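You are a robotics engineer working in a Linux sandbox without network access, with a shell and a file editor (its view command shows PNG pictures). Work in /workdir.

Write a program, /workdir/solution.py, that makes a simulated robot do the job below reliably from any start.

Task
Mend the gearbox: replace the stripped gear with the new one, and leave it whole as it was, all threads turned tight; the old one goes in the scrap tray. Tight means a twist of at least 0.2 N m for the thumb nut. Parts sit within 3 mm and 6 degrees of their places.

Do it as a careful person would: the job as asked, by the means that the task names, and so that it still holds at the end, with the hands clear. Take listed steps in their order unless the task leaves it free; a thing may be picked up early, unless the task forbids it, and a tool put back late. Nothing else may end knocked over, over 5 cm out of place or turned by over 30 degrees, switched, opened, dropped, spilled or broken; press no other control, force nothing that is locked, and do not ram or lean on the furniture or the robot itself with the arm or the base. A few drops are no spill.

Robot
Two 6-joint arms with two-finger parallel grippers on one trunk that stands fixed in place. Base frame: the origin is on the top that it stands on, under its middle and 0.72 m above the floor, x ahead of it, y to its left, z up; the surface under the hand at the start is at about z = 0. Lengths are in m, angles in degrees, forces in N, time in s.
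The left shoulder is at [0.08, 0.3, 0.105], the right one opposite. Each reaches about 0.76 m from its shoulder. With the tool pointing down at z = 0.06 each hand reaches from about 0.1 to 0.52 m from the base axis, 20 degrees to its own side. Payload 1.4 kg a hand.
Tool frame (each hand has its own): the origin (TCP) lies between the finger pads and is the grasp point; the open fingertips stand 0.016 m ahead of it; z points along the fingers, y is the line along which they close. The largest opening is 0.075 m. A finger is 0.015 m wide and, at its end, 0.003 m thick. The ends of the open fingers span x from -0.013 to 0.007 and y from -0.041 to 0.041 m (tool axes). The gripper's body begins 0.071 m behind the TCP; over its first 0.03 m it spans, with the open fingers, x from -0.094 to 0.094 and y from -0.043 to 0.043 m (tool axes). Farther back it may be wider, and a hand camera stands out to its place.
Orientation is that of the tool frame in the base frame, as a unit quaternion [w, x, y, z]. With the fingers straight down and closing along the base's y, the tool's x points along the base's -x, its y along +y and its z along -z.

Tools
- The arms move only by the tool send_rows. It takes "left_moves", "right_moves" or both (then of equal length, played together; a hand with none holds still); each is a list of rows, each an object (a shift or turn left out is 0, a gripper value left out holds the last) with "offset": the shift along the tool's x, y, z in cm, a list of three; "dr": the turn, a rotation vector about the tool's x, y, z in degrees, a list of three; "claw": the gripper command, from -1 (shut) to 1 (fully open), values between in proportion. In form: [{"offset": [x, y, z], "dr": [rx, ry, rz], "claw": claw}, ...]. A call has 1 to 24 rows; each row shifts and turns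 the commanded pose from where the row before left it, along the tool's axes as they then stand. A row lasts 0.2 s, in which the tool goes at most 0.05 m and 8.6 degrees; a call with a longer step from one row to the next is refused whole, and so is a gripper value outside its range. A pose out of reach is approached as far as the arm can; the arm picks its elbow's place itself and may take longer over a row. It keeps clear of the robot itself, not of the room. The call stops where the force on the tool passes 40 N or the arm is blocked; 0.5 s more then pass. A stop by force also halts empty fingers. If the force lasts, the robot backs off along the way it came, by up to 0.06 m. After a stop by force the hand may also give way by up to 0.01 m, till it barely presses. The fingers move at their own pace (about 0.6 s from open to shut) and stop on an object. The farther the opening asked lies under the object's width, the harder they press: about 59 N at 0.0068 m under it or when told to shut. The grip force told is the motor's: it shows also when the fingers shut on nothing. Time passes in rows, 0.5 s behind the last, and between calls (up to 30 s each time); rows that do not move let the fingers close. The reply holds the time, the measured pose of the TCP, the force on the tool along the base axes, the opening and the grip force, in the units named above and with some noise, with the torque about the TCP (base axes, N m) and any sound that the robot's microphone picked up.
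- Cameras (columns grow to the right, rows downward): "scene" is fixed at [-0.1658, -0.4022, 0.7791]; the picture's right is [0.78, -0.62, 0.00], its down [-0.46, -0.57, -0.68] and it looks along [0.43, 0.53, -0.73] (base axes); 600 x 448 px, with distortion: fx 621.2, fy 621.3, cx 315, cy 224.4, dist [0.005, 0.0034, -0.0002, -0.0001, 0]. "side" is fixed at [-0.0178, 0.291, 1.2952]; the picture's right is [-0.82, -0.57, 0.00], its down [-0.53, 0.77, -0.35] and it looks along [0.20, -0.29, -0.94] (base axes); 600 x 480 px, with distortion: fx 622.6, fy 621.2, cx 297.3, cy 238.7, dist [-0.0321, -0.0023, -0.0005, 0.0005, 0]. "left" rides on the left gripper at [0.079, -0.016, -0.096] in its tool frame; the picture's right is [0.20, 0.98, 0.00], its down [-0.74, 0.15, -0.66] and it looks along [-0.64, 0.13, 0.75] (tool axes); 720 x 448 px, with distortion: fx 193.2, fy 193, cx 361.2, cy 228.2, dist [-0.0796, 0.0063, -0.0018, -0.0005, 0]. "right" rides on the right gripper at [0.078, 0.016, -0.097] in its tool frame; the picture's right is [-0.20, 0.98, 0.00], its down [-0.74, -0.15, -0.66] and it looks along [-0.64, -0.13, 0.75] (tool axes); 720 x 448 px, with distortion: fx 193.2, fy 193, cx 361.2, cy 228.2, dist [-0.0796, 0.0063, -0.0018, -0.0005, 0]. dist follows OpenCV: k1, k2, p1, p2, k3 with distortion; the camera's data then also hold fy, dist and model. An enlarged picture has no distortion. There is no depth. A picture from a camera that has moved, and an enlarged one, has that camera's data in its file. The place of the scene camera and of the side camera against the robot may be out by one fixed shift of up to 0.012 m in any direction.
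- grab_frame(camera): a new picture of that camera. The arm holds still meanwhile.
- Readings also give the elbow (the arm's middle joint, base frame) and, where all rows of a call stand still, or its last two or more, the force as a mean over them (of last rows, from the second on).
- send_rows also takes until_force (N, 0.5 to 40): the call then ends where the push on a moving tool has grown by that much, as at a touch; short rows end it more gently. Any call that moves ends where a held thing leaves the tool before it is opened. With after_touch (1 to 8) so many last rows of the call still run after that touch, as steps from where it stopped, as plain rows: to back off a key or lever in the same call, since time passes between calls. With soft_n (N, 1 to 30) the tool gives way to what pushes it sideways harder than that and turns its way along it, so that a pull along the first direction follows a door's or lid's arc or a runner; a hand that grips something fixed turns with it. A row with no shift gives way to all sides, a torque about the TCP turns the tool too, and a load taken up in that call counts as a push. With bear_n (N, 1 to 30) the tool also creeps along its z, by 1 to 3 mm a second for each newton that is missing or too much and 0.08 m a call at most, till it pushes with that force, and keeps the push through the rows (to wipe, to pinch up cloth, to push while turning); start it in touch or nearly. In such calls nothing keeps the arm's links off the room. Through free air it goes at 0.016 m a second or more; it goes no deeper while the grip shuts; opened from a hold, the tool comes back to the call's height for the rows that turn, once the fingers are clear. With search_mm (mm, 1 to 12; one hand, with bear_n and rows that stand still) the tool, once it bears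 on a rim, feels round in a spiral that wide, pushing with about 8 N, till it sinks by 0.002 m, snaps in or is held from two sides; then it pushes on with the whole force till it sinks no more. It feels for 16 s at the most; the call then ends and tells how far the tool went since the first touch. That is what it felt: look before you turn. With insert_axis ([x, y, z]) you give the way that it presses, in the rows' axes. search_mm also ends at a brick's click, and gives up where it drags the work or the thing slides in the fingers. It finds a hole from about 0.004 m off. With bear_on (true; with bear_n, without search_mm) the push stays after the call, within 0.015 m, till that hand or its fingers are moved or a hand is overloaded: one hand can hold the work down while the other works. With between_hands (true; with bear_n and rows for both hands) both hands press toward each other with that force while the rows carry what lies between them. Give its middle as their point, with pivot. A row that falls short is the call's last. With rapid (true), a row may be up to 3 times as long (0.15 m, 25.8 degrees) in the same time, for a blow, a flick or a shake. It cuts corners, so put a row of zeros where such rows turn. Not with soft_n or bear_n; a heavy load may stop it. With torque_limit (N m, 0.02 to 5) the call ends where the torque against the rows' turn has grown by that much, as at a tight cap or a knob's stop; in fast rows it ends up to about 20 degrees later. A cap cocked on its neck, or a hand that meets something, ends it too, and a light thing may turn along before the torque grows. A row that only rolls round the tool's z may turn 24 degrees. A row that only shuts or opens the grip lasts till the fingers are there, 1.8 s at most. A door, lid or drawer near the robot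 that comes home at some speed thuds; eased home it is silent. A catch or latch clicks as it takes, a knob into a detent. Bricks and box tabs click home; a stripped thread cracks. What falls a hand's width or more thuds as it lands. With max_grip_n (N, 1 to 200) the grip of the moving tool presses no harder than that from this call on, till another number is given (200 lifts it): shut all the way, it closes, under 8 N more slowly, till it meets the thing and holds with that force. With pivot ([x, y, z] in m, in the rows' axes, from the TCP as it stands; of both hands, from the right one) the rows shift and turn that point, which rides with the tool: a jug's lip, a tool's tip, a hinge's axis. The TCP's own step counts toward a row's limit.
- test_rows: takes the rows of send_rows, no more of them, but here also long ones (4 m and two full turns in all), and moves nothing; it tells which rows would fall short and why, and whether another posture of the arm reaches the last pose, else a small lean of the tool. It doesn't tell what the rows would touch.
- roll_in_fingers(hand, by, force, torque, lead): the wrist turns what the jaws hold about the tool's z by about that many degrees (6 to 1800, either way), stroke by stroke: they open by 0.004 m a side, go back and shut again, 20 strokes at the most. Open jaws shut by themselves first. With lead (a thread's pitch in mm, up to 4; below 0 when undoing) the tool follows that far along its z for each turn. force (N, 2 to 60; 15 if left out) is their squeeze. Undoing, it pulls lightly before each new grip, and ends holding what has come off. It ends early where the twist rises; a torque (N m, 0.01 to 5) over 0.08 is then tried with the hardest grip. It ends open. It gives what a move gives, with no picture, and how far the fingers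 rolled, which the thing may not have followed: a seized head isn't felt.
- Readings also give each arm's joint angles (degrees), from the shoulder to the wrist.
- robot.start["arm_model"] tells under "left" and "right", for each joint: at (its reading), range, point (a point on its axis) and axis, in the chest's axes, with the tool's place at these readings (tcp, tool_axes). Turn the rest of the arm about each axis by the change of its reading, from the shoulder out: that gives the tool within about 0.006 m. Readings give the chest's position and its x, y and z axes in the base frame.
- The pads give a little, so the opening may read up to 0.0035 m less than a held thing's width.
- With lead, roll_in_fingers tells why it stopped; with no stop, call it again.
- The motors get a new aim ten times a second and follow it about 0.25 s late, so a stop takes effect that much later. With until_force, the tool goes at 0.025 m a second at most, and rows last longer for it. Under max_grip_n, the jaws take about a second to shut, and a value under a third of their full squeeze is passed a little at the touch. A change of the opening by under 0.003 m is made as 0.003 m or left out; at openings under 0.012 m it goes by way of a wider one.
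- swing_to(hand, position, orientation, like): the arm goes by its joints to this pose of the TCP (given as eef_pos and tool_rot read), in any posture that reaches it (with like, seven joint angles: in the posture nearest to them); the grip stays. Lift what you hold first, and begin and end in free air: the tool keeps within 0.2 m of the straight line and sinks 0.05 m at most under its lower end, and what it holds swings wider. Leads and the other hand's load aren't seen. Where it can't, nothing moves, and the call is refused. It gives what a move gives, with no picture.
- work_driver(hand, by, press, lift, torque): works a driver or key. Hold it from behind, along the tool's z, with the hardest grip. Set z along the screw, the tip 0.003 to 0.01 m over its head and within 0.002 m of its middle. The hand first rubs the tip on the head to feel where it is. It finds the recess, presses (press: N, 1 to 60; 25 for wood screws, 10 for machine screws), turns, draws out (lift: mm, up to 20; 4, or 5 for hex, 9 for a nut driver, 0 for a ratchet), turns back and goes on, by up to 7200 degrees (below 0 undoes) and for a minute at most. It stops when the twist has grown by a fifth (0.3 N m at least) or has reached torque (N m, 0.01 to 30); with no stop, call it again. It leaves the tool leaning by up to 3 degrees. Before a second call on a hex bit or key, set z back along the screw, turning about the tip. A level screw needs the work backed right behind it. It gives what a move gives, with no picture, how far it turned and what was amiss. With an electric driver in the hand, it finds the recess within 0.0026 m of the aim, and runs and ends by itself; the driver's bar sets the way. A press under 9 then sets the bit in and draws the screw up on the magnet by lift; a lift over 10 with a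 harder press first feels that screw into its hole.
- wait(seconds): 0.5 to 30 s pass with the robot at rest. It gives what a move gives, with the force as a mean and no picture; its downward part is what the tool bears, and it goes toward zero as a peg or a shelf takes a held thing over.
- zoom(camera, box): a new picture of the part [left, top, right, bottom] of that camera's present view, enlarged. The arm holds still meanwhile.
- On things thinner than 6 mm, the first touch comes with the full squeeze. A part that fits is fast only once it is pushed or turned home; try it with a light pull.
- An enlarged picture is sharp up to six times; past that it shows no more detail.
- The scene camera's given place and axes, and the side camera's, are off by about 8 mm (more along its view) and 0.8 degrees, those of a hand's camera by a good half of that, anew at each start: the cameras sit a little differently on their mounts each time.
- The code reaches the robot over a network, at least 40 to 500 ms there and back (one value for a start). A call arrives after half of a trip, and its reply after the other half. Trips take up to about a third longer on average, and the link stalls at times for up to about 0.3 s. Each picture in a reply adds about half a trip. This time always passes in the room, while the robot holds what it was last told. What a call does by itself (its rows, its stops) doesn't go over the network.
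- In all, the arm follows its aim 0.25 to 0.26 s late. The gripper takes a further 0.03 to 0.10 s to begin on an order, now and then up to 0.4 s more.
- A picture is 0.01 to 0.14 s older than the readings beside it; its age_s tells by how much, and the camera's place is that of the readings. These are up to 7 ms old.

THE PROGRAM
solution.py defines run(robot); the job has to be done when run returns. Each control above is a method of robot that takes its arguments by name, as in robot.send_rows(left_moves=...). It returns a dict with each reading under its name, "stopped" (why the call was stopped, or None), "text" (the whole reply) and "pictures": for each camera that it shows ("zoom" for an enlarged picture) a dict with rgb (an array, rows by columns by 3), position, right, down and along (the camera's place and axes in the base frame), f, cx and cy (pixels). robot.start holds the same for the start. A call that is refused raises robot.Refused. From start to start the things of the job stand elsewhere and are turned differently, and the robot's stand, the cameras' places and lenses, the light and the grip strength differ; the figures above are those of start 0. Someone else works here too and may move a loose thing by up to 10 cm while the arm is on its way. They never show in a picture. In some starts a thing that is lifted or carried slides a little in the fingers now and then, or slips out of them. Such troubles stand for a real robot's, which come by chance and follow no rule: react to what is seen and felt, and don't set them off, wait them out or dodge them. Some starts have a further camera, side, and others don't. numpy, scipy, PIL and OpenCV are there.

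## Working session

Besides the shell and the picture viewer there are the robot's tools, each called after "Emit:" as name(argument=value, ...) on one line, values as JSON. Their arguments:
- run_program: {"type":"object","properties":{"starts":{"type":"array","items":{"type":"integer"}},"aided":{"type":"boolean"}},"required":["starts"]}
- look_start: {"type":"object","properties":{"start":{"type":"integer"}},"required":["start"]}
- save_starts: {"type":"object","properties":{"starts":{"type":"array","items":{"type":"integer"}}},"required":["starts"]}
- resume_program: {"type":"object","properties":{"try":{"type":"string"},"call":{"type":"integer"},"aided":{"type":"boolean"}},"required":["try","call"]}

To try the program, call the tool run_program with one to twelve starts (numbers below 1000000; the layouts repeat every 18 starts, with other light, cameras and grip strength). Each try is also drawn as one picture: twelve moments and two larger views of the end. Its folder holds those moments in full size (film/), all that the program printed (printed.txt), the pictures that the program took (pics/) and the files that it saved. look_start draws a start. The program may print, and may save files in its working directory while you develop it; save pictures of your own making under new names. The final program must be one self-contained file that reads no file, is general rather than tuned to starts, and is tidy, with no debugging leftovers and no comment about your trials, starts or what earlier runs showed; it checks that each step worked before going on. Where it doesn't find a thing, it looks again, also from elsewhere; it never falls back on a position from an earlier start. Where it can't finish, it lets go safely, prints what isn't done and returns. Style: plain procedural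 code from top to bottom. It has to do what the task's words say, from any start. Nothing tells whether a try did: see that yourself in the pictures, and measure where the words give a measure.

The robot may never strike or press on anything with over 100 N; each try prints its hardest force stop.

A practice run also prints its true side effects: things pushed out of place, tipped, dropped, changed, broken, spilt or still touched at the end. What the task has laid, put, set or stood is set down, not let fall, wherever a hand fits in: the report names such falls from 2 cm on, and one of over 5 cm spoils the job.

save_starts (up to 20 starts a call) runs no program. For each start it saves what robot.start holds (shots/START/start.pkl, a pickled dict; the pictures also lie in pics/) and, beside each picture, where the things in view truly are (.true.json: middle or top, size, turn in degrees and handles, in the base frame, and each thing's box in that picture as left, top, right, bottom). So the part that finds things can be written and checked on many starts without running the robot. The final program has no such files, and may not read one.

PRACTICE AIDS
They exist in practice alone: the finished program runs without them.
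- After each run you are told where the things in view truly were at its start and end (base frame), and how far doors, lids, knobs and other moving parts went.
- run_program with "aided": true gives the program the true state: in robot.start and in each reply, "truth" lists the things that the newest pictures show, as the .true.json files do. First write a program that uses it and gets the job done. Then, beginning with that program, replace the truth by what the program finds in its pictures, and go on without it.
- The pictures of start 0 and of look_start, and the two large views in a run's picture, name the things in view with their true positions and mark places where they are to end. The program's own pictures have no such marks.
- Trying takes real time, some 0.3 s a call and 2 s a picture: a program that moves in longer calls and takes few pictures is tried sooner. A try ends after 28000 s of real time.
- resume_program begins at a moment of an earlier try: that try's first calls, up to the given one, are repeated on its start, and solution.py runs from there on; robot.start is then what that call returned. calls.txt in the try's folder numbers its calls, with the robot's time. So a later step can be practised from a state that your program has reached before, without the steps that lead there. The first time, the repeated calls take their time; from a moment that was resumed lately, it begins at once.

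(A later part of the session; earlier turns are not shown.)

```bash
cd /workdir && sed -n 330,900p solution.py
```

```text
    'blue gear': gear_kind('blue', (X_BLUE, 24)),
    'stripped gear': gear_kind('dull green', (X_GREEN, 14)),
    'new gear': gear_kind('green', (X_GREEN, 14)),
}
NUTS = ('nut by the motor', 'nut by the spool')
SNAPPING = ('motor', 'spool')


def seated(shape, seat):
    """A part's shape in the gearbox's frame."""
    move = seat[:3, 3]
    moved = []
    for feature in shape:
        feature = dict(feature)
        for key in ('points', 'skin', 'corners'):
            if key in feature:
                feature[key] = feature[key] + move
        if 'flank' in feature:
            feature['flank'] = feature['flank'] + [0, move[2], move[2], move[0]]
        if 'planes' in feature:
            planes = feature['planes']
            feature['planes'] = np.c_[planes[:, :3], planes[:, 3] - planes[:, :3] @ move]
        moved.append(feature)
    return moved


def skin_of(shape):
    return np.vstack([feature['skin'] for feature in shape if 'skin' in feature])


def heights_of(name, T):
    """The heights of the part's lowest and highest points at the pose T."""
    z = apply(T, skin_of(KINDS[name]['body'] + KINDS[name]['fallen']))[:, 2]
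    return (T[2, 3] if tilt_of(T) < DEG else z.min()), z.max()


def waist_of(name, T):
    return apply(T, KINDS[name]['waist'])


# ---------------------------------------------------------------- fitting shapes to pictures
# A body is a shape with its pose in the camera's frame.

def camera_pose(pic):
    axes = np.array([pic['right'], pic['down'], pic['along']]).T
    return pose(Rotation.from_matrix(axes).as_matrix(), pic['position'])


def project(pic, points):
    depth = np.maximum(points[..., 2], 1e-3)
    x, y = points[..., 0] / depth, points[..., 1] / depth
    if 'dist' in pic:
        k1, k2, p1, p2 = pic['dist'][:4]
        r = np.minimum(x * x + y * y, 9.)
        k = 1 + k1 * r + k2 * r * r
        x, y = x * k + 2 * p1 * x * y + p2 * (r + 2 * x * x), y * k + p1 * (r + 2 * y * y) + 2 * p2 * x * y
    return np.stack([pic['cx'] + pic['f'] * x, pic['cy'] + pic.get('fy', pic['f']) * y], -1)


def in_picture(pic, points, pixels):
    height, width = pic['rgb'].shape[:2]
    return (points[..., 2] > .02) & (pixels > 3).all(-1) & (pixels < [width - 4, height - 4]).all(-1)


def edges_of(shape, eye):
    points, directions = [np.zeros((0, 3))], [np.zeros((0, 3))]
    for feature in shape:
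        if 'points' in feature:
            points.append(feature['points'])
            directions.append(feature['directions'])
        elif 'flank' in feature:
            r, z0, z1, x = feature['flank']
            away = eye[:2] - [x, 0]
            spread = np.arccos(min(1, r / np.linalg.norm(away)))
            z = np.linspace(z0, z1, 2 + int((z1 - z0) / .0012))
            for angle in np.arctan2(away[1], away[0]) + np.array([-spread, spread]):
                points.append(np.c_[0 * z + x + r * np.cos(angle), 0 * z + r * np.sin(angle), z])
                directions.append(np.tile([0, 0, 1.], (len(z), 1)))
    return np.vstack(points), np.vstack(directions)


def hidden(points, bodies):
    covered = np.zeros(len(points), bool)
    for shape, T in bodies:
        back = inv(T)
        local = apply(back, points)
        for planes in (feature['planes'] for feature in shape if 'planes' in feature):
            start = local @ planes[:, :3].T + planes[:, 3]
            slope = planes[:, :3] @ back[:3, 3] + planes[:, 3] - start
            cross = -start / np.where(np.abs(slope) < 1e-12, 1e-12, slope)
            enter = np.maximum(np.where(slope < 0, cross, 0).max(1), 0)
            covered |= enter < np.minimum(np.where(slope >= 0, cross, 1).min(1), 1)
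    return covered


def seen_edges(pic, shape, T, others):
    """Visible edge points in the shape's frame, their pixels and their normals in the picture."""
    local, directions = edges_of(shape, inv(T)[:3, 3])
    points = apply(T, local)
    pixels = project(pic, points)
    keep = in_picture(pic, points, pixels)
    keep[keep] = ~hidden(points[keep], [(shape, T)] + others)
    along = project(pic, apply(T, local[keep] + 1e-4 * directions[keep])) - pixels[keep]
    along /= np.linalg.norm(along, axis=1, keepdims=True) + 1e-12
    return local[keep], pixels[keep], np.c_[-along[:, 1], along[:, 0]]


def sample(image, pixels):
    pixels = pixels.astype(np.float32)
    return cv2.remap(image, pixels[..., 0], pixels[..., 1], cv2.INTER_LINEAR, borderMode=cv2.BORDER_REPLICATE)


def tones(pic):
    if 'tones' not in pic:
        pic['tones'] = cv2.GaussianBlur(np.sqrt(pic['rgb'].astype(np.float32) + 12), (0, 0), .7)
    return pic['tones']


def edge_marks(pic, pixels, normals, reach):
    """Where each normal crosses an edge of the picture, and how clear that edge is."""
    steps = np.arange(-reach - 2., reach + 3)
    across = pixels[:, None] + normals[:, None] * steps[:, None]
    along = np.c_[normals[:, 1], -normals[:, 0]][:, None]
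    profile = sum(sample(tones(pic), across + k * along) for k in (-1.2, 0, 1.2)) / 3
    slope = np.linalg.norm(profile[:, 2:] - profile[:, :-2], axis=2) / 2
    a, b, c = slope[:, :-2], slope[:, 1:-1], slope[:, 2:]
    peak = (b > a) & (b >= c)
    at = steps[2:-2] + np.where(peak, .5 * (a - c) / np.minimum(a - 2 * b + c, -1e-9), 0)
    return at, np.where(peak, b ** 2 / (b ** 2 + .35 ** 2), 0)


def fit_edges(pic, shape, T, others, expected, spread, reaches):
    """Pulls the shape onto the picture's edges; spread is how far it may be from the expected pose."""
    prior = np.diag(1 / np.asarray(spread, float) ** 2)
    for reach in reaches:
        local, pixels, normals = seen_edges(pic, shape, T, others)
        if len(local) < 12:
            return {'T': T, 'info': np.zeros((6, 6)), 'share': 0., 'good': 0., 'score': -1.}
        at, clear = edge_marks(pic, pixels, normals, reach)
        J = np.stack([((project(pic, apply(T @ twist(v), local)) - pixels) * normals).sum(1) / 1e-5
                      for v in np.eye(6) * 1e-5], 1)
        gone = untwist(inv(expected) @ T)
        step = np.zeros(6)
        for width in np.geomspace(reach / 2, max(.7, reach / 6), 6):
            votes = clear * np.exp(-.5 * ((at - (J @ step)[:, None]) / width) ** 2)
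            total = votes.sum(1)
            weight = total / (total + .25) / (4 * width ** 2)
            info = J.T @ (J * weight[:, None])
            pull = J.T @ (weight * (votes * at).sum(1) / (total + 1e-9))
            step = np.linalg.solve(info + prior, pull - prior @ gone)
        T = T @ twist(step)
    good = (clear * np.exp(-.5 * (at - (J @ step)[:, None]) ** 2)).max(1)
    gone = untwist(inv(expected) @ T)
    return {'T': T, 'info': info, 'share': good.mean(), 'good': good.sum(),
            'score': good.sum() / (len(good) + 10) - .003 * gone @ prior @ gone}


def slide_to_match(pic, shape, T, others, span):
    """Moves the shape across the view, by up to span pixels, to where the edges run as it has them."""
    local, pixels, normals = seen_edges(pic, shape, T, others)
    if len(local) < 12:
        return T
    if 'grain' not in pic:
        half = cv2.resize(tones(pic), None, fx=.5, fy=.5, interpolation=cv2.INTER_AREA)
        gx, gy = cv2.Sobel(half, cv2.CV_32F, 1, 0) / 8, cv2.Sobel(half, cv2.CV_32F, 0, 1) / 8
        grain = np.dstack([(gx * gx - gy * gy).sum(2), 2 * (gx * gy).sum(2)])
        pic['grain'] = cv2.GaussianBlur(grain / ((gx * gx + gy * gy).sum(2) + .16)[..., None], (0, 0), .8)
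    n = max(2, int(span / 2))
    grain = np.pad(pic['grain'], ((n, n), (n, n), (0, 0)))
    wanted = np.c_[normals[:, 0] ** 2 - normals[:, 1] ** 2, 2 * normals.prod(1)].astype(np.float32)
    score = sum(grain[y:y + 2 * n + 1, x:x + 2 * n + 1] @ k
                for (x, y), k in zip(np.round(pixels / 2 - .25).astype(int), wanted))
    y, x = np.unravel_index(score.argmax(), score.shape)
    depth = np.median(apply(T, local)[:, 2])
    return shift(*(2 * np.array([x - n, y - n]) * depth / pic['f'])) @ T


def find_shape(pic, shape, guesses, others, spread, span):
    """The best fit from several guesses; span is how far off they may be, in m."""
    fits = []
    for guess in guesses:
        pixels = min(150, span * pic['f'] / max(.08, guess[2, 3]))
        for T in (guess, slide_to_match(pic, shape, guess, others, pixels)):
            fits.append(fit_edges(pic, shape, T, others, guess, spread, (9, 5, 3)))
        if span > .02:
            fits.append(fit_edges(pic, shape, T, others, guess, spread, (26, 15, 9, 5, 3)))
    return max(fits, key=lambda fit: fit['score'])


# ---------------------------------------------------------------- finding things by their colours
# A look is a list of (colour, weight, points); the points of one entry lie at one height.

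CELL = .004
GRID = np.dstack(np.meshgrid(np.arange(0, .68, CELL), np.arange(-.7, .7, CELL), indexing='ij'))


def colours(pic):
    """Soft masks for each colour, judged against the table's wood."""
    if 'colours' not in pic:
        red, green, blue = np.log(cv2.GaussianBlur(pic['rgb'].astype(np.float32), (0, 0), .6) + 8).transpose(2, 0, 1)
        warm, cold = red - green, blue - green
        wood = (warm > -.12) & (warm < .55) & (cold > -.9) & (cold < -.2) & (green > 4)
        wood[len(wood) // 2:] = False
        warm, cold, light = (channel - np.median(channel[wood]) if wood.any() else channel - np.median(channel)
                             for channel in (warm, cold, green))

        def within(value, low, high, soft):
            return np.clip(np.minimum(value - low, high - value) / soft + .5, 0, 1)

        grey = within(cold, .13, .65, .1) * within(warm, -.33, .05, .1)
        masks = {'red': within(warm, .55, 9, .3),
                 'green': within(warm, -9, -.55, .2) * within(cold, -9, .05, .3),
                 'dull green': within(warm, -.75, -.27, .12) * within(cold, -.25, .4, .2),
                 'blue': within(cold, .7, 9, .3) * within(warm, -9, -.3, .2),
                 'yellow': within(cold, -9, -.45, .25) * within(warm, -.2, .45, .2),
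                 'grey': grey * within(light, -1.4, 9, .4),
                 'black': within(light, -9, -1, .4) * within(warm, -.35, .15, .15),
                 'wood': within(cold, -.55, .11, .1) * within(warm, -.11, .33, .1) * within(light, -1.2, 9, .4)}
        printed = cv2.dilate(np.maximum(masks['blue'], masks['dull green']), np.ones((25, 25)))
        pic['colours'] = dict(masks, thing=1 - masks['wood'], printed=printed, ground=masks['wood'] + masks['red'],
                              table=masks['wood'] * within(light, -.5, 9, .15))
    return pic['colours']


def patch(colour, weight, radii, z, x=0.):
    return colour, weight, np.vstack([circle(r, z, x, 4 + int(r / 2)) for r in radii]) * MM


def strip(colour, weight, corners):
    return colour, weight, line(corners, 12.)['points']


def border(colour, weight, a, b, z):
    return colour, weight, frame(a, b, z, step=14.)['points']


LOOKS = {
    'gearbox': [border('thing', 3, 125, 35, 14), border('grey', 1, 125, 34, 14), border('wood', 2, 140, 50, 0),
                patch('red', .7, (20, 26), 22, X_RED)],
    'tray': [border('red', 2, 71, 51, 28), border('red', 1, 45, 25, 4), border('wood', 2, 86, 66, 15)],
    'leaflet': [strip('grey', 2, [[-204, 4, 10], [204, 4, 10]]), strip('grey', 1, [[-204, 60, 150], [204, 60, 150]]),
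                strip('printed', .7, [[-150, 45, 110], [150, 45, 110]]),
                strip('wood', 2, [[-204, -10, 0], [204, -10, 0]]),
                strip('wood', .7, [[-222, 0, 0], [-222, 30, 0]]), strip('wood', .7, [[222, 0, 0], [222, 30, 0]]),
                strip('grey', .7, [[-200, 8, 20], [-180, 8, 20]]), strip('grey', .7, [[200, 8, 20], [180, 8, 20]])],
    'new gear': [patch('green', 2, (13, 23), 19), patch('ground', 1, [42], 0)],
    'cover': [border('grey', 2, 122, 18, 7), border('wood', 2, 138, 34, 3)],
}
# What the parts that are on the gearbox add to its look.
MARKS = {'spool': patch('grey', .5, (9.5, 17), 25), 'motor': patch('yellow', .5, [14], 72),
         'collar': patch('yellow', .5, (5.5, 9.5), 8), 'blue gear': patch('blue', .5, (13, 23), 19),
         **{name: patch('yellow', .5, (6, 10.5), 10) for name in NUTS}}
YAWS = {'gearbox': np.arange(0, 360, 5), 'tray': np.arange(0, 180, 6), 'leaflet': np.arange(-140, -39, 3),
        'cover': np.arange(0, 180, 4)}


def open_view(pic, bodies):
    """A mask of the picture's pixels that show none of these bodies."""
    height, width = pic['rgb'].shape[:2]
    pixels = np.dstack(np.meshgrid(np.arange(1.5, width, 4), np.arange(1.5, height, 4)))
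    lens = np.array([[pic['f'], 0, pic['cx']], [0, pic.get('fy', pic['f']), pic['cy']], [0, 0, 1]])
    rays = cv2.undistortPoints(pixels.reshape(-1, 1, 2), lens, np.array(pic.get('dist', [0.] * 5)))[:, 0]
    clear = ~hidden(np.c_[rays, np.ones(len(rays))], bodies) & (np.linalg.norm(rays, axis=1) < 2.3)
    return cv2.resize(cv2.erode(clear.reshape(pixels.shape[:2]).astype(np.float32), np.ones((3, 3))), (width, height))


def on_grid(pic, camera, mask, layer, z, unknown=.3):
    """A layer of the picture laid on the table's grid at height z; unknown stands where the mask does not tell."""
    points = apply(inv(camera), np.dstack([GRID, np.full(GRID.shape[:2], z)]))
    pixels = project(pic, points)
    seen = in_picture(pic, points, pixels) * sample(mask, pixels)
    return (unknown + seen * (sample(layer, pixels) - unknown)).astype(np.float32)


def match_look(pic, camera, mask, look, yaws):
    """How well the look fits at each cell of the grid, at its best yaw; and that yaw."""
    pad = int(max(np.linalg.norm(points[:, :2], axis=1).max() for _, _, points in look) / CELL) + 2
    rows, columns = GRID.shape[:2]
    scores = np.zeros((len(yaws), rows, columns), np.float32)
    for colour, weight, points in look:
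        layer = cv2.GaussianBlur(on_grid(pic, camera, mask, colours(pic)[colour], points[0, 2]), (0, 0), .5)
        layer = np.pad(layer, pad, constant_values=.3)
        for score, yaw in zip(scores, yaws):
            cells = np.round(apply(shift(yaw=yaw), points)[:, :2] / CELL).astype(int) + pad
            score += weight * np.log(sum(layer[i:i + rows, j:j + columns] for i, j in cells) / len(cells) + .03)
    return np.exp(scores.max(0) / sum(weight for _, weight, _ in look)), yaws[scores.argmax(0)]


# ---------------------------------------------------------------- what the program knows
# The world is a dict. Its filter holds, for each arm, the lasting and the passing error of the six
# joint readings, and then the gearbox's x, y and yaw.

LASTING = np.array([1.5, 1.5, 2., 2., 2., 2.]) * DEG
PASSING = np.array([.15, .15, .2, .4, .4, .4]) * DEG
FRICTION = np.array([.3, .55, .55, .38, .45, .48]) * DEG
STIFFNESS = np.array([80., 80, 80, 10, 10, 10])


class Unfinished(Exception):
    """The job cannot be carried on."""


class Setback(Exception):
    """A step has failed, and may be tried anew."""


class NoWay(Setback):
    """By what is known of the table, no move will do."""


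def read_pose(reply, hand):
    w, x, y, z = reply[hand + '_tool_rot']
    return pose(Rotation.from_quat([x, y, z, w]).as_matrix(), reply[hand + '_eef_pos'])


def new_world(robot):
    world = {'robot': robot, 'arms': {}, 'parts': {}, 'state': np.zeros(27), 'heard': '',
             'gearbox': 'lost', 'tray': None, 'leaflet': None, 'free': np.zeros(GRID.shape[:2], bool),
             'kept for cover': None,
             'doubt': np.diag(np.r_[LASTING, PASSING, LASTING, PASSING, .05, .05, .3] ** 2)}
    for name in KINDS:
        world['parts'][name] = {'where': 'lost' if name == 'new gear' else 'box', 'rise': 0., 'spin': 0.,
                                'T': shift(.25), 'placed': None, 'blocked': 0, 'twists': []}
    chest = np.array(robot.start['chest position'])
    for index, hand in enumerate(HANDS):
        model = robot.start['arm_model'][hand]
        axis = np.array(model['axis'])[JOINTS]
        tool = Rotation.from_matrix(np.array(model['tool_axes']).T).as_matrix()
        pic = robot.start['pictures'][hand]
        world['arms'][hand] = {
            'hand': hand, 'slot': 12 * index, 'side': 1 - 2 * index,
            'at': np.radians(model['at'])[JOINTS], 'range': np.radians(model['range'])[JOINTS],
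            'point': np.array(model['point'])[JOINTS] + chest, 'tool': pose(tool, model['tcp'] + chest),
            'axis': axis / np.linalg.norm(axis, axis=1, keepdims=True),
            'mount': inv(read_pose(robot.start, hand)) @ camera_pose(pic), 'lens': pic,
            'offset': np.zeros(6), 'bias': np.zeros(6), 'lead': np.zeros(6), 'holds': None, 'synced': False,
            'barred': []}
    take_readings(world, robot.start)
    for arm in world['arms'].values():
        arm['sent'] = arm['q'].copy()
    return world


def take_readings(world, reply):
    for hand, arm in world['arms'].items():
        q = np.radians(reply[hand + '_joint angles'])[JOINTS]
        T, J = forward(arm, q[None])
        weight = 1 / np.array([1e-4] * 3 + [1.5e-3] * 3)
        A, error = J[0] * weight[:, None], pose_errors(read_pose(reply, hand)[None], T)[0] * weight
        arm['q'] = q + np.linalg.solve(A.T @ A + np.eye(6) / 6e-4 ** 2, A.T @ error)
        arm['opening'] = reply[hand + '_opening']
        arm['force'], arm['torque'] = np.array(reply[hand + '_contact_force']), np.array(reply[hand + '_torque'])


def tool_pose(arm):
    """Where the tool truly is."""
    return tool_at(arm, arm['q'] + arm['offset'])


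def giving(arm, q, force):
    """How far the joints give way when a force pushes the tool down."""
    return -np.reshape(force, (-1, 1)) * forward(arm, np.atleast_2d(q))[1][:, 2] / STIFFNESS


def sag(arm, q):
    return giving(arm, q, KINDS[arm['holds']]['weight'] if arm['holds'] else 0.).reshape(q.shape)


def aimed_joints(arm):
    """Where the joints would truly be if they had no friction."""
    return arm['sent'] + arm['bias'] + arm['offset'] + sag(arm, arm['sent'] + arm['offset'])


def aim_of(arm):
    return tool_at(arm, aimed_joints(arm))


def box_pose(world):
    return shift(*world['state'][24:26], 0, world['state'][26])


def set_state(world, state, doubt):
    world['state'], world['doubt'] = state, doubt
    for arm in world['arms'].values():
        arm['offset'] = state[arm['slot']:arm['slot'] + 6] + state[arm['slot'] + 6:arm['slot'] + 12]


def let_drift(world, arm, travel):
    """The errors of the readings change as the joints travel."""
    keep, noise = np.ones(27), np.zeros(27)
    slot = arm['slot']
    keep[slot + 6:slot + 12] = np.exp(-(travel + .1 * travel.max()) / (6 * DEG))
    noise[slot + 6:slot + 12] = PASSING ** 2 * (1 - keep[slot + 6:slot + 12] ** 2)
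    noise[slot:slot + 6] = (.2 * DEG) ** 2 * travel
    set_state(world, world['state'] * keep, world['doubt'] * np.outer(keep, keep) + np.diag(noise))


def box_may_have_moved(world, distance):
    world['doubt'][24:, 24:] += np.diag([distance, distance, 8 * distance]) ** 2


def learn_from_box(world, arm, q, fit):
    """Updates the filter with the gearbox's pose as the arm's camera saw it from joint readings q."""
    def expected(state):
        slot = arm['slot']
        camera = tool_at(arm, q + state[slot:slot + 6] + state[slot + 6:slot + 12]) @ arm['mount']
        return untwist(inv(fit['T']) @ inv(camera) @ shift(*state[24:26], 0, state[26]))

    noise = np.linalg.inv(fit['info'] + np.eye(6)) * 2 + np.diag([1e-4] * 3 + [1e-3] * 3) ** 2
    start, state = world['state'], world['state']
    for _ in range(2):
        error = expected(state)
        H = np.stack([(expected(state + v) - error) / 1e-5 for v in np.eye(27) * 1e-5], 1)
        surprise = -error - H @ (start - state)
        if surprise @ np.linalg.solve(H @ world['doubt'] @ H.T + noise, surprise) > 40:
            box_may_have_moved(world, np.linalg.norm(surprise[:3]) + .1 * abs(surprise[5]))
        gain = world['doubt'] @ H.T @ np.linalg.inv(H @ world['doubt'] @ H.T + noise)
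        state = start + gain @ surprise
    doubt = world['doubt'] - gain @ H @ world['doubt']
    set_state(world, state, (doubt + doubt.T) / 2)


# ---------------------------------------------------------------- moving

def call(world, name, **arguments):
    reply = getattr(world['robot'], name)(**arguments)
    take_readings(world, reply)
    world['heard'] += str(reply.get('heard') or '')
    for arm in world['arms'].values():
        held = arm['holds']
        if held and (arm['opening'] < KINDS[held]['width'] - .008 or 'left the tool' in str(reply['stopped'])):
            lost_aim(arm)
            drop_from_hand(world, arm)
    return reply


def drop_from_hand(world, arm):
    name, arm['holds'] = arm['holds'], None
    part = world['parts'][name]
    part['where'], part['T'] = 'lost', tool_pose(arm) @ part['in hand']
    raise Setback('the %s has left the fingers' % name)


def lost_aim(arm):
    arm['sent'], arm['lead'], arm['synced'] = arm['q'].copy(), np.zeros(6), False


def sync(world, arm):
    """Rows only add to the commanded pose; this states it outright where it may have drifted."""
    if arm['synced']:
        return
    arm['sent'], arm['lead'] = np.clip(arm['sent'], *(arm['range'] + [DEG / 2, -DEG / 2]).T), np.zeros(6)
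    T = tool_at(arm, arm['sent'])
    x, y, z, w = Rotation.from_matrix(T[:3, :3]).as_quat().tolist()
    try:
        call(world, 'swing_to', hand=arm['hand'], position=T[:3, 3].tolist(), orientation=[w, x, y, z],
             like=np.degrees(np.insert(arm['sent'], 2, 0)).tolist())
    except world['robot'].Refused:
        return
    arm['synced'] = True


def moves_along(arm, route):
    """The tool's shift and turn, in its own axes, from each row of joint angles to the next."""
    poses = forward(arm, route)[0]
    return np.array([untwist(inv(a) @ b).reshape(2, 3) for a, b in zip(poses, poses[1:])])


def play(world, arm, route, claw=None, lead=True, **options):
    """Sends a route of joint commands as rows; tells whether it was stopped on the way.

    With lead, each joint's command runs ahead by what its friction takes."""
    route = np.vstack([arm['sent'], route])
    steps = np.diff(route, axis=0)
    most = np.array([.044, 8.36 * DEG]) * (3 if options.get('rapid') else 1)
    ahead = arm['lead']
    fine = [route[0] + ahead]
    for q, step in zip(route, steps):
        ahead = np.clip(ahead + 3 * step, -FRICTION, FRICTION) * lead
        start, end = fine[-1], np.clip(q + step + ahead, *(arm['range'] + [DEG / 4, -DEG / 4]).T)
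        count = 1
        while (np.linalg.norm(moves_along(arm, np.linspace(start, end, count + 1)), axis=2) > most).any():
            count += 1
        fine += list(np.linspace(start, end, count + 1)[1:])
    rows = [{'offset': (100 * offset).round(5).tolist(), 'dr': (spin / DEG).round(5).tolist()}
            for offset, spin in moves_along(arm, np.array(fine))]
    if claw is not None:
        rows[0]['claw'] = claw
    let_drift(world, arm, np.maximum(np.ptp(route, axis=0) - 2 * DEG, np.abs(steps.sum(0))))
    for first in range(0, len(rows), 24):
        reply = call(world, 'send_rows', **{arm['hand'] + '_moves': rows[first:first + 24]}, **options)
        if 'would meet' in reply['text']:
            lost_aim(arm)
            arm['barred'].append(tool_at(arm, fine[-1]))
            raise Setback('the robot itself is in the way of the %s hand' % arm['hand'])
        if reply['stopped']:
            lost_aim(arm)
            return True
    arm['sent'], arm['lead'] = route[-1], fine[-1] - route[-1]
    return False


def commands_for(arm, q):
    return np.clip(q - arm['offset'] - arm['bias'] - sag(arm, q), *(arm['range'] + [DEG / 2, -DEG / 2]).T)


def on_the_way(arm, q0, q1, start, goal, share):
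    """True joint angles along a straight line, which bends round the arm's own foot."""
    between = q0 + (q1 - q0) * share
    poses = forward(arm, between)[0]
    poses[:, :3, 3] = start[:3, 3] + (goal[:3, 3] - start[:3, 3]) * share
    away = poses[:, :2, 3] - arm['point'][0, :2]
    bend = min(.16, *(np.linalg.norm(T[:2, 3] - arm['point'][0, :2]) for T in (start, goal)))
    poses[:, :2, 3] += away * np.maximum(0, bend / np.linalg.norm(away, axis=1, keepdims=True) - 1)
    return inverse(arm, poses, between, DEG / 2)[0]


def route_through(arm, goals, pace):
    """Joint commands for straight lines through true tool poses, at pace m/s."""
    q, start, route = aimed_joints(arm), aim_of(arm), []
    for goal in goals:
        end = inverse(arm, [goal], margin=DEG / 2)[0][0]
        length = np.linalg.norm(goal[:3, 3] - start[:3, 3])
        count = 1 + int(max(length / (.2 * pace), np.abs(end - q).max() / (7 * DEG)))
        share = np.arange(1, count + 1)[:, None] / count
        route.append(commands_for(arm, on_the_way(arm, q, end, start, goal, share)))
        q, start = end, goal
    return np.vstack(route)


def glide(world, arm, *goals, pace=.15, claw=None, **options):
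    sync(world, arm)
    return play(world, arm, route_through(arm, goals, pace), claw, **options)


def go(world, arm, *goals, pace=.15, claw=None):
    """A glide through free air."""
    if glide(world, arm, *goals, pace=pace, claw=claw):
        raise Setback('the %s hand has met something' % arm['hand'])
    arm['bias'] += .1 * np.clip(arm['q'] + arm['offset'] - aimed_joints(arm), -.6 * DEG, .6 * DEG) - .1 * arm['bias']


def quiver(size, count):
    """A fading tremor of the joints, which works their friction off."""
    return size * np.array([(1 - k / count) * (-1) ** k for k in range(count + 1)])[:, None] * [.7, 1, -1, 1, 1, 1]


def settle(world, arm, goal, size=1.5 * DEG, count=14):
    sync(world, arm)
    route = route_through(arm, [goal], .1)
    if play(world, arm, np.vstack([route, route[-1] + quiver(size, count)]), lead=False):
        raise Setback('the %s hand has met something' % arm['hand'])
    arm['bias'] += .5 * np.clip(arm['q'] + arm['offset'] - aimed_joints(arm), -DEG, DEG)


def pushing(arm, goals, force):
    """Joint commands that push down with this force when the tool is held at these poses."""
    q = inverse(arm, goals, arm['q'] + arm['offset'], DEG / 2)[0]
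    return commands_for(arm, q + giving(arm, q, force))


def claw_for(opening):
    return float(np.clip(2 * opening / .075 - 1, -1, 1))


def set_jaws(world, arm, opening, **options):
    call(world, 'send_rows', **{arm['hand'] + '_moves': [{'claw': claw_for(opening)}]}, **options)


# ---------------------------------------------------------------- looking with a hand camera
```

```bash
cd /workdir && sed -n 900,1420p solution.py
```

```text
def zoom_on(world, arm, points):
    """An enlarged picture of points that are given in the tool's frame."""
    lens = arm['lens']
    height, width = lens['rgb'].shape[:2]
    pixels = np.clip(project(lens, apply(inv(arm['mount']), points)), [110, 4], [width - 110, height - 4])
    low, high = pixels.min(0), pixels.max(0)
    size = np.array([1, height / width]) * np.clip(max((high - low) * [1, width / height]) + 16, width / 6, width)
    corner = np.clip((low + high - size) / 2, 0, [width, height] - size)
    box = np.r_[corner, corner + size].round().astype(int).tolist()
    pic = world['robot'].zoom(camera=arm['hand'], box=box)['pictures']['zoom']
    pic['q'] = arm['q'].copy()
    return pic


def hand_body(arm):
    return hand_shape(arm['opening'], 1.2), inv(arm['mount'])


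def locate_camera(world, arm):
    """Finds the camera's true place in the tool's frame from the fingers at two openings."""
    given = inv(arm['mount'])
    ray = given[:3, 3] / np.linalg.norm(given[:3, 3])
    for _ in range(4):
        shots = []
        for opening in (.075, .03):
            set_jaws(world, arm, opening)
            shape = finger_shape(arm['opening'])
            shots.append((zoom_on(world, arm, edges_of(shape, None)[0]), shape))
        guesses = [shift(*ray * depth + [side, 0, 0]) @ given
                   for side in (0, -.012, .012) for depth in (0, -.007, .007, -.014, .014)]
        for span in (.018, .002):
            fits = [find_shape(pic, shape, guesses, [], [.01] * 3 + [.006] * 3, span) for pic, shape in shots]
            guesses = [pose(given[:3, :3], fit['T'][:3, 3]) for fit in fits]
        if min(fit['share'] for fit in fits) > .62 and np.linalg.norm(guesses[0] - guesses[1]) < .002:
            information = np.diag(1 / np.array([.006] * 3 + [.005] * 3) ** 2) + sum(fit['info'] for fit in fits)
            pull = sum(fit['info'] @ untwist(inv(given) @ fit['T']) for fit in fits)
            arm['mount'] = inv(given @ twist(np.linalg.solve(information, pull)))
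            return
        glide(world, arm, shift(-.02, 0, .01) @ aim_of(arm) @ shift(yaw=-.3 * arm['side']))
    raise Unfinished('the %s camera does not show its fingers' % arm['hand'])


def box_shape(world, skip=()):
    shape = list(BASE)
    for name, part in world['parts'].items():
        if part['where'] == 'box' and name not in skip:
            shape += seated(KINDS[name]['body'], raised(KINDS[name]['seat'], part['rise']))
    return shape


def seat_pose(world, name):
    return box_pose(world) @ KINDS[name]['seat'] @ shift(yaw=world['parts'][name]['spin'])


def part_pose(world, name):
    part = world['parts'][name]
    return raised(seat_pose(world, name), part['rise']) if part['where'] == 'box' else part['T']


def bodies_at_rest(world, frame, skip=()):
    """The gearbox and the parts on the table, with their poses in this frame."""
    bodies = [(KINDS[name]['body'], inv(frame) @ part['T'])
              for name, part in world['parts'].items() if name not in skip and part['where'] == 'table']
    if 'gearbox' not in skip and world['gearbox'] == 'found':
        bodies.append((box_shape(world, skip), inv(frame) @ box_pose(world)))
    return bodies


def bodies_around(world, arm, skip=()):
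    """What may hide things from the arm's camera."""
    bodies = [hand_body(arm)] + bodies_at_rest(world, tool_pose(arm) @ arm['mount'], skip)
    if arm['holds'] and arm['holds'] not in skip:
        bodies.append((KINDS[arm['holds']]['body'], inv(arm['mount']) @ world['parts'][arm['holds']]['in hand']))
    return bodies


def is_screened(world, arm, name, point, poses):
    """At which of these tool poses something else stands between the camera and the part at this point."""
    return hidden((poses @ arm['mount'])[:, :3, 3] - point, bodies_at_rest(world, shift(*point), [name]))


def look_at_box(world, arm, without=(), widen=True, guess=None):
    """Refines where the gearbox is against the hand; tells whether it is seen there."""
    shape, box = box_shape(world, without), box_pose(world) if guess is None else guess
    pic = zoom_on(world, arm, apply(inv(tool_pose(arm)) @ box, skin_of(shape)))
    expected = inv(tool_pose(arm) @ arm['mount']) @ box
    others = bodies_around(world, arm, ['gearbox'])
    others += [(KINDS[name]['body'], expected @ raised(KINDS[name]['seat'], world['parts'][name]['rise']))
               for name in without]
    span = .008 if widen else .003
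    fit = find_shape(pic, shape, [expected], others, [span] * 3 + [4 * span] * 3, span)
    trusted = fit['share'] > .45 and guess is None
    for attempt in range(3 * widen):
        if fit['share'] > .62:
            break
        around = fit['T'] if attempt else expected
        guesses = [shift(*around[:3, 3] * farther) @ around @ shift(yaw=angle * DEG)
                   for farther, angle in ((0, -6), (0, 6), (-.04, 0), (.04, 0), (-.08, 0), (.08, 0))]
        other = find_shape(pic, shape, guesses, others, [.02] * 3 + [.1] * 3, .03)
        if other['good'] > 1.05 * fit['good']:
            fit, trusted = other, False
        elif attempt or trusted:
            break
    if not (trusted or fit['share'] > .53) or fit['good'] < 80:
        return False
    learn_from_box(world, arm, arm['q'], fit)
    return True


def check_box(world, arm):
    if not look_at_box(world, arm):
        world['gearbox'] = 'lost'
        raise Setback('the gearbox is not where it was')


def part_shape(name, fallen):
    return KINDS[name]['body'] + KINDS[name]['detail'] + KINDS[name]['fallen'] * int(fallen)


def fit_part(pic, name, guess, others, spread, span, fallen=False):
    """Fits a part, trying the turns at which its teeth, lobes or flats may stand."""
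    period = KINDS[name]['period']
    turns = [0, -.25, .25, .5] if KINDS[name]['detail'] or fallen and period < np.pi else [0]
    fits = [find_shape(pic, part_shape(name, fallen), [guess @ shift(yaw=k * period)], others, spread, span)
            for k in turns]
    return max(fits + [dict(fits[0], score=fits[0]['score'] + .02)], key=lambda fit: fit['score'])


def look_in_hand(world, arm):
    """Refines how the held part sits in the fingers; tells whether it is seen there."""
    name = arm['holds']
    part, others = world['parts'][name], [hand_body(arm)]
    pic = zoom_on(world, arm, apply(part['in hand'], skin_of(KINDS[name]['body'])))
    guess, fallen = inv(arm['mount']) @ part['in hand'], tilt_of(part['in hand']) < 145 * DEG
    fit = fit_part(pic, name, guess, others, [.002] * 3 + [2 * DEG] * 2 + [.3], .003, fallen)
    if fit['share'] < .6:
        slid = [inv(arm['mount']) @ twist([0, 0, z, 0, angle * DEG, 0]) @ part['in hand']
                for z in (0, .004) for angle in (0, -8, 8)]
        fits = [fit_part(pic, name, T, others, [.004] * 3 + [6 * DEG] * 2 + [.3], .008, fallen) for T in slid]
        fit = max(fits + [dict(fit, score=fit['score'] + .05)], key=lambda fit: fit['score'])
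    if fit['share'] < (.33 if fallen else .4):
        return False
    part['in hand'] = arm['mount'] @ fit['T']
    return True


def upright(T):
    return shift(*T[:3, 3], yaw_of(T))


def is_tipped(T):
    return tilt_of(T) > DEG


def look_at_part(world, arm, name, span=.018):
    """Refines where a loose part is; tells whether it is seen there."""
    part, tipped = world['parts'][name], is_tipped(world['parts'][name]['T'])
    camera = tool_pose(arm) @ arm['mount']
    skin = skin_of(KINDS[name]['body'])
    skin = skin + span * np.sign(skin - KINDS[name]['waist']) * [1, 1, tipped]
    pic = zoom_on(world, arm, apply(inv(tool_pose(arm)) @ part['T'], skin))
    spread = [span / 2] * 3 + [3 * DEG] * 2 if tipped else [span, span, .003, DEG, DEG]
    fit = fit_part(pic, name, inv(camera) @ part['T'], bodies_around(world, arm, [name]),
                   spread + [.05 if name == 'cover' else .3], span, tipped)
    if fit['share'] < (.33 if tipped else .45):
        return False
    part['T'] = camera @ fit['T'] if tipped else upright(camera @ fit['T'])
    return True


def look_at_seat(world, arm, name, rises=(0, -.003, .003, .007)):
    """Measures how high a part stands over its seat; tells whether it is seen there."""
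    part, kind = world['parts'][name], KINDS[name]
    if not look_at_box(world, arm, [name], name != 'cover') and name != 'cover':
        return False
    seat = seat_pose(world, name)
    skin = skin_of(kind['body'])
    skin = skin + .004 * np.sign(skin) + [0, 0, part['rise']]
    pic = zoom_on(world, arm, apply(inv(tool_pose(arm)) @ seat, np.vstack([skin, skin + [0, 0, max(rises)]])))
    seat = inv(tool_pose(arm) @ arm['mount']) @ seat
    others = bodies_around(world, arm, [name])
    spread = [.0005, .0005, .004, DEG / 2, DEG / 2, .3 if kind['detail'] else .01]
    fits = [fit_part(pic, name, seat @ shift(z=part['rise'] + z), others, spread, .001) for z in rises]
    fit = max(fits, key=lambda fit: fit['score'])
    if fit['share'] < .45 or (inv(seat) @ fit['T'])[2, 3] < -.0025:
        return False
    part['rise'] = (inv(seat) @ fit['T'])[2, 3]
    return True


def shaft_turn(world, arm):
    """The turn at which the output shaft's flats stand, if they are seen."""
    shaft = box_pose(world) @ shift(X_RED * MM)
    pic = zoom_on(world, arm, apply(inv(tool_pose(arm)) @ shaft, np.vstack([circle(.015, .07), circle(.015, .1)])))
    guess = inv(tool_pose(arm) @ arm['mount']) @ shaft
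    fit = find_shape(pic, SHAFT_HEX + [drum(5.4, 75, 92)], [guess @ shift(yaw=k * 10 * DEG) for k in range(6)],
                     bodies_around(world, arm, ['gearbox']), [.001] * 3 + [.002] * 2 + [.3], .001)
    return yaw_of(inv(guess) @ fit['T']) if fit['share'] > .4 else None


# ---------------------------------------------------------------- planning

POSTS = [(0, 0, .03, .4)] + [(.06, y, r, top) for y in (-.3, .3) for r, top in ((.08, .12), (.035, .26))]
STAND = [np.vstack([circle(r, z, x) + [0, y, 0] for z in np.arange(0, top + .01, .02)]) for x, y, r, top in POSTS]
STAND += [np.vstack([line([[x, -240, z], [x, 240, z]], 15.)['points'] for x in (50, 55) for z in (0, 20, 40, 60)])]
FIXTURES = np.vstack(STAND)
HOPELESS = 60


def known_things(world):
    """Points on each thing whose place is known."""
    things = {}
    if world['gearbox'] == 'found':
        things['gearbox'] = apply(box_pose(world), skin_of(BASE))
    for name, part in world['parts'].items():
        if part['where'] == 'table' or part['where'] == 'box' and world['gearbox'] == 'found':
            things[name] = apply(part_pose(world, name), skin_of(KINDS[name]['body']))
    for name, points in (('tray', TRAY), ('leaflet', LEAFLET)):
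        if world[name] is not None:
            things[name] = apply(world[name], points)
    return things


def obstacles(world, skip=()):
    return np.vstack([FIXTURES] + [points for name, points in known_things(world).items() if name not in skip])


def clearance(T, shape, points):
    """How far the shape's solids are at least from the points."""
    local = apply(inv(T), points[np.linalg.norm(points[:, :2] - T[:2, 3], axis=1) < .17])
    return min((local @ feature['planes'][:, :3].T + feature['planes'][:, 3]).max(1).min(initial=.1)
               for feature in shape if 'planes' in feature)


def hand_clearance(T, q, hand, points):
    """The same for the hand's solids and the wrist's motor, whose side depends on the last joint."""
    return min(clearance(T, hand, points), clearance(T @ shift(-.044, yaw=q[5]), WRIST, points))


def grasp_pose(name, yaw, pitch):
    """The tool's pose in the part's frame."""
    height = KINDS[name]['tip'] + .004 + .004 * abs(np.sin(pitch))
    return pointing_down(0, 0, height, yaw, pitch) @ shift(0 if name in NUTS else -.001, 0, -.012)


def is_barred(arm, poses):
    """Which poses are much like one that the arm could not take."""
    barred = np.zeros(len(poses), bool)
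    for T in arm['barred']:
        error = pose_errors(poses, T[None])
        barred |= (np.linalg.norm(error[:, :2], axis=1) < .02) & (np.linalg.norm(error[:, 3:], axis=1) < 15 * DEG)
    return barred


def tall_things(points):
    """The points of the leaflet's upper part, which the hand gives a wider berth."""
    return points[(points[:, 2] > .135) & (points[:, 0] > .1)]


def pose_costs(arm, poses, opening, lift, points, floor=0.):
    """The cost of having the tool at each of these poses, and up to lift above them."""
    cost = 1e3 * (is_barred(arm, poses) | (lowest_of_hand(poses, opening) < floor))
    for height in (lift, 0):
        q, error = inverse(arm, raised(poses, height), margin=DEG)
        q = q - arm['offset']
        spare = np.minimum(q - arm['range'][:, 0], arm['range'][:, 1] - q).min(1) / DEG
        cost += np.maximum(0, 6 - spare) ** 2 / 8 + 3 * np.linalg.norm(error[:, 3:], axis=1) / DEG
        cost += 1e3 * (np.linalg.norm(error[:, :3], axis=1) > .001) + np.maximum(0, 35 - q[:, 2] / DEG) / 4
    hand, tall = whole_hand(opening), tall_things(points)
    for i in np.flatnonzero(cost < HOPELESS):
        gap = hand_clearance(poses[i], q[i], hand, points) / MM
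        cost[i] += max(0, 8 - gap) ** 2 / 12 + 1e3 * (gap < 0)
        cost[i] += max(0, 35 - hand_clearance(poses[i], q[i], hand, tall) / MM) ** 2 / 70
    return cost + 5 * np.linalg.norm(poses[:, :2, 3] - arm['point'][0, :2], axis=1)


def on_pin(world, name, T):
    """Whether the pose is on the way down to the part's own seat."""
    place = (inv(seat_pose(world, name)) @ T)[:3, 3]
    return np.linalg.norm(place[:2]) < .004 and place[2] > -.004


def leeway(world, name, T):
    """How much wider than the part at T the fingers open; less where other things lie close by."""
    crowded = clearance(T, KINDS[name]['body'], obstacles(world, [name, 'tray'])) < .025
    return .009 if crowded and not on_pin(world, name, T) else .018


def end_costs(world, arm, name, T, grasps):
    """The cost of each grasp where the part is taken or put, at T."""
    kind, poses = KINDS[name], T @ np.array(grasps)
    if np.linalg.norm(T[:2, 3] - arm['point'][0, :2]) > .64:
        return np.full(len(poses), 1e3)
    opening, points = kind['width'] + .9 * leeway(world, name, T), obstacles(world, [name])
    if not on_pin(world, name, T):
        blind = is_screened(world, arm, name, waist_of(name, T), poses)
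        floor = heights_of(name, T)[0] - (.004 if is_tipped(T) else .001)
        return pose_costs(arm, poses, opening, .03, points, floor) + 12 * blind
    if name in NUTS:
        return np.full(len(poses), 20 / (np.ptp(stroke_of(world, arm, name)) + .01))
    across = 1.5 * (poses[:, :2, 0] @ box_pose(world)[:2, 0]) ** 2
    return pose_costs(arm, poses, opening, kind['entry'] - kind['seat'][2, 3] + .012, points) + across


def over_nut(world, name, yaw, rise=None):
    """The tool pose for turning the nut; the fingertips stay above the frame that holds the motor."""
    tip = KINDS[name]['tip'] + (world['parts'][name]['rise'] if rise is None else rise)
    tip = max(tip, .008 if name == 'nut by the motor' else .005)
    return pointing_down(*(box_pose(world) @ KINDS[name]['seat'])[:3, 3], yaw) @ shift(-.001, 0, -tip - .016)


def stroke_of(world, arm, name):
    """The widest span of tool turns over which the arm can work the nut."""
    away = (box_pose(world) @ KINDS[name]['seat'])[:2, 3] - arm['point'][0, :2]
    yaws = np.arctan2(away[1], away[0]) + np.arange(-130, 131, 4) * DEG
    poses = np.array([over_nut(world, name, yaw, 0.) for yaw in yaws])
    joints, error = inverse(arm, raised(poses, .007), margin=1.5 * DEG)
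    hand, points = whole_hand(.036), obstacles(world, [name])
    tall = tall_things(points)
    fine = (np.linalg.norm(error[:, :3], axis=1) < .0005) & (np.linalg.norm(error[:, 3:], axis=1) < DEG)
    fine &= ~is_barred(arm, poses)
    fine &= np.array([hand_clearance(T, q, hand, points) > .001 and hand_clearance(T, q, hand, tall) > .015
                      for T, q in zip(poses, joints)])
    ends = np.flatnonzero(np.diff(np.r_[0, fine, 0])).reshape(-1, 2)
    return max(((yaws[a], yaws[b - 1]) for a, b in ends), key=np.ptp, default=(0, 0))


def spin_costs(world, name, goal, spins):
    """The cost of putting the part at goal turned by these spins."""
    kind = KINDS[name]
    if name == 'cover':
        return np.where(np.abs(wrap(spins)) < DEG, 0, 1e3)
    if kind['free'] or not on_pin(world, name, goal):
        return .3 * np.abs(wrap(spins))
    return np.where(np.abs(wrap(spins, kind['period'])) < DEG, 6. * (np.abs(wrap(spins)) > DEG), 1e3)


def plan_move(world, name, start, goal, hands=HANDS, known=None):
    """The best way to carry a part from start to goal, as (cost, arm, grasp). known keeps the ends' costs."""
    yaws = np.arange(0, 360, 180 if name == 'cover' else 10) * DEG
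    known = {} if known is None else known
    best = (np.inf, None, None)
    pitches = [0, 6, -6, 12, -12, 20, -20, 28, -28, 36, 44]
    if on_pin(world, name, start) or on_pin(world, name, goal):
        pitches = pitches[:1 if name in NUTS else -2]
    for along, pitch in itertools.product([0, .035, -.035] if name == 'cover' else [0], pitches):
        grasps = [shift(along) @ grasp_pose(name, yaw, pitch * DEG) for yaw in yaws]
        for hand in hands:
            cost = abs(pitch) / 3 + 200 * abs(along) + spin_costs(world, name, goal, yaws[None] - yaws[:, None])
            for T, shape in ((start, (-1, 1)), (goal, (1, -1))):
                key = hand, along, pitch, T.tobytes()
                if cost.min() < min(best[0] - 2, HOPELESS) and key not in known:
                    known[key] = end_costs(world, world['arms'][hand], name, T, grasps)
                cost = cost + known.get(key, np.full(1, 1e3)).reshape(shape)
            if cost.min() < best[0]:
                best = (cost.min(), world['arms'][hand], grasps[cost.min(1).argmin()])
    return best


def plan_put(world, arm, goal):
    """The goal, turned as the arm best reaches it with the part as it is held."""
    name = arm['holds']
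    spins = np.arange(0, 360, 10) * DEG
    grasps = [shift(yaw=spin) @ inv(world['parts'][name]['in hand']) for spin in spins]
    cost = end_costs(world, arm, name, goal, grasps) + spin_costs(world, name, goal, spins)
    return goal @ shift(yaw=spins[cost.argmin()])


def free_spots(world, name, hands):
    """Places on the table where the part could stand, within these arms' reach, the handiest first."""
    kind, start = KINDS[name], part_pose(world, name)
    cells = GRID[::3, ::3].reshape(-1, 2)
    reach = np.array([np.linalg.norm(cells - world['arms'][hand]['point'][0, :2], axis=1) for hand in hands])
    usable = ((reach > .16) & (reach < .46)).all(0) & (cells[:, 0] > .09)
    cells, reach = cells[usable], reach[:, usable].max(0)
    things = known_things(world)
    things['stand'] = FIXTURES
    if world['kept for cover'] is not None and name != 'cover':
        things['kept'] = apply(world['kept for cover'], skin_of(COVER))
    things.pop(name, None)
    wishes = {'stand': .12, 'leaflet': .1, 'motor': .075, 'gearbox': .05, 'new gear': .045}
    room = cv2.distanceTransform(world['free'].astype(np.uint8), cv2.DIST_L2, 5) * CELL
    trees = {other: cKDTree(points[:, :2]) for other, points in things.items()}
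    spots = []
    for yaw in np.arange(0, 360, 15) * DEG if name == 'cover' else [0]:
        spine = np.outer(np.linspace(-.11, .11, 9) if name == 'cover' else [0], [np.cos(yaw), np.sin(yaw)])
        points, radius = cells[:, None] + spine, .028 if name == 'cover' else kind['radius']
        index = np.round((points - GRID[0, 0]) / CELL).astype(int).clip(0, np.array(room.shape) - 1)
        cost = 1e3 * (room[index[..., 0], index[..., 1]].min(1) < radius + .008)
        cost += 12 * np.linalg.norm(cells - start[:2, 3], axis=1) + 60 * np.maximum(0, reach - .36)
        cost += 60 * np.maximum(0, .2 - reach) + (name == 'cover') * abs(wrap(yaw - yaw_of(start)))
        for other, tree in trees.items():
            gap = tree.query(points)[0].min(1) - radius
            wish = max(wishes.get(other, .035), .085 * (name == 'motor'))
            cost += 1e3 * (gap < .4 * wish) + 12 * np.maximum(0, 1 - gap / wish) ** 2
        spots += [(cost[i], shift(*cells[i], 0, yaw)) for i in np.flatnonzero(cost < 1e3)]
    chosen = []
    for cost, T in sorted(spots, key=lambda spot: spot[0]):
        if all(np.abs(T - other)[:2] @ [.03, .03, 0, 1] @ [1, 1] > .04 for _, other in chosen):
            chosen.append((cost, T))
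            if len(chosen) == 8:
                break
    return chosen


def plan_parking(world, name, onward=None, hands=HANDS):
    """The best way to stand a part on the table, as (cost, arm, grasp, spot); onward is where it goes next."""
    start, known, best = part_pose(world, name), {}, (np.inf, None, None, None)
    for reaching in [[hand] for hand in hands] if onward is None else [HANDS]:
        for cost, spot in free_spots(world, name, reaching):
            if cost < best[0]:
                move, arm, grasp = plan_move(world, name, start, spot, hands if onward is not None else reaching, known)
                cost += move if onward is None else move + plan_move(world, name, spot, onward, HANDS, known)[0]
                best = min(best, (cost, arm, grasp, spot), key=lambda plan: plan[0])
    return best


def way_clearance(world, arm, ends, opening):
    """How near the hand, or what it holds, comes to anything between two poses; the robot needs less of a berth."""
    q = inverse(arm, ends, margin=DEG / 2)[0]
    count = 2 + int(max(np.linalg.norm(ends[1][:3, 3] - ends[0][:3, 3]) / .015, np.ptp(q, axis=0).max() / (8 * DEG)))
    joints = on_the_way(arm, *q, *ends, np.linspace(0, 1, count)[:, None])
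    poses, hand, name = forward(arm, joints)[0], whole_hand(opening), arm['holds']
    held = poses @ world['parts'][name]['in hand'] if name else []
    gaps = list(lowest_of_hand(poses, opening)) + [heights_of(name, T)[0] for T in held]
    for points, grace in ((obstacles(world)[len(FIXTURES):], 0), (FIXTURES, .012)):
        gaps += [hand_clearance(T, q, hand, points) + grace for T, q in zip(poses, joints)]
        gaps += [clearance(T, KINDS[name]['body'], points) + grace for T in held]
    return min(gaps)


def travel(world, arm, goal, opening=None, lowest=0., halt=False):
    """Up, across and down to the goal, as low as the way is clear; with halt it ends over the goal."""
    arm['synced'] = False
    sync(world, arm)
    start = aim_of(arm)
    tops = np.arange(max(start[2, 3] - .03 * (start[2, 3] > .16), goal[2, 3], lowest), .27, .008)
    best = (-np.inf, None)
    for top in tops if len(tops) else [start[2, 3]]:
        ends = [raised(T, max(0, top - T[2, 3])) for T in (start, goal)]
        gap = way_clearance(world, arm, ends, max(arm['opening'], opening or 0))
        best = max(best, (gap - .05 * top, ends), key=lambda way: way[0])
        if gap > .017:
            break
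    stops = best[1] + [raised(goal, min(.07, best[1][1][2, 3] - goal[2, 3]) * halt)]
    stops = [T for before, T in zip([start] + stops, stops) if np.abs(T - before).max() > .002] or [stops[-1]]
    go(world, arm, *stops, claw=None if opening is None else claw_for(opening))


def rest_pose(arm):
    return pointing_down(.2, .4 * arm['side'], .18, .5 * arm['side'])


def take_turn(world, arm):
    """Gets the other arm out of the way."""
    for other in world['arms'].values():
        if other is not arm and np.linalg.norm(aim_of(other)[:3, 3] - rest_pose(other)[:3, 3]) > .03:
            travel(world, other, rest_pose(other))


# ---------------------------------------------------------------- searching the table

def take_view(world, arm):
    pic = world['robot'].grab_frame(camera=arm['hand'])['pictures'][arm['hand']]
    hiding = [hand_body(arm)]
    if arm['holds']:
        hiding.append((KINDS[arm['holds']]['body'], inv(arm['mount']) @ world['parts'][arm['holds']]['in hand']))
    return {'pic': pic, 'arm': arm, 'q': arm['q'].copy(), 'hiding': hiding}


def view_pose(view):
    return tool_at(view['arm'], view['q'] + view['arm']['offset']) @ view['arm']['mount']


def look_of(world, name):
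    return LOOKS[name] + [(colour, weight, apply(KINDS[part]['seat'], points))
                          for part, (colour, weight, points) in MARKS.items()
                          if name == 'gearbox' and world['parts'][part]['where'] == 'box']


def are_alike(T, other):
    return np.linalg.norm(T[:2, 3] - other[:2, 3]) < .035 and abs(wrap(yaw_of(T) - yaw_of(other), np.pi)) < 10 * DEG


def search(world, views, name, least):
    """Where a thing may stand, judged by its colours in these views; the likeliest first."""
    things = known_things(world)
    in_gearbox = [other for other in things if other in KINDS and world['parts'][other]['where'] == 'box']
    skip = [name, 'tray'] + (in_gearbox if name == 'gearbox' else [])
    others = [solid(np.vstack([points, points * [1, 1, 0]]) / MM) for other, points in things.items()
              if other not in skip and other not in in_gearbox]
    others += [solid(things[other] / MM) for other in in_gearbox if other not in skip]
    found = []
    for view in views:
        camera = view_pose(view)
        mask = open_view(view['pic'], view['hiding'] + [(others, inv(camera))])
        scores, yaws = match_look(view['pic'], camera, mask, look_of(world, name), DEG * np.array(YAWS.get(name, [0])))
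        for _ in range(3):
            cell = np.unravel_index(scores.argmax(), scores.shape)
            if scores[cell] > least:
                distance = np.linalg.norm(GRID[cell] - camera[:2, 3])
                found.append((scores[cell] - .2 * distance, shift(*GRID[cell], 0, yaws[cell])))
            scores[np.linalg.norm(GRID - GRID[cell], axis=2) < .04] = 0
    ranks = [score + .06 * sum(are_alike(T, other) for _, other in found) for score, T in found]
    return [found[i][1] for i in np.argsort(ranks)[::-1]]


def viewing_pose(arm, point, swivel=0., height=.19):
    """A pose high over the table from which the hand camera sees the point beside the fingers."""
    away = point[:2] - arm['point'][0, :2]
    distance = np.linalg.norm(away)
    reach = np.clip(distance + .02, .17, .27)
    pitch = np.clip(np.arctan2(distance - reach + .08, .29) - 13 * DEG, 0, 35 * DEG)
    place = arm['point'][0, :2] + away * reach / distance
    return pointing_down(*place, height, np.arctan2(away[1], away[0]) + swivel, pitch)


def survey_poses(arm):
    side = arm['side']
    return [pointing_down(.24, .38 * side, .2, .35 * side, .05), pointing_down(.22, .15 * side, .2, -.2 * side),
```

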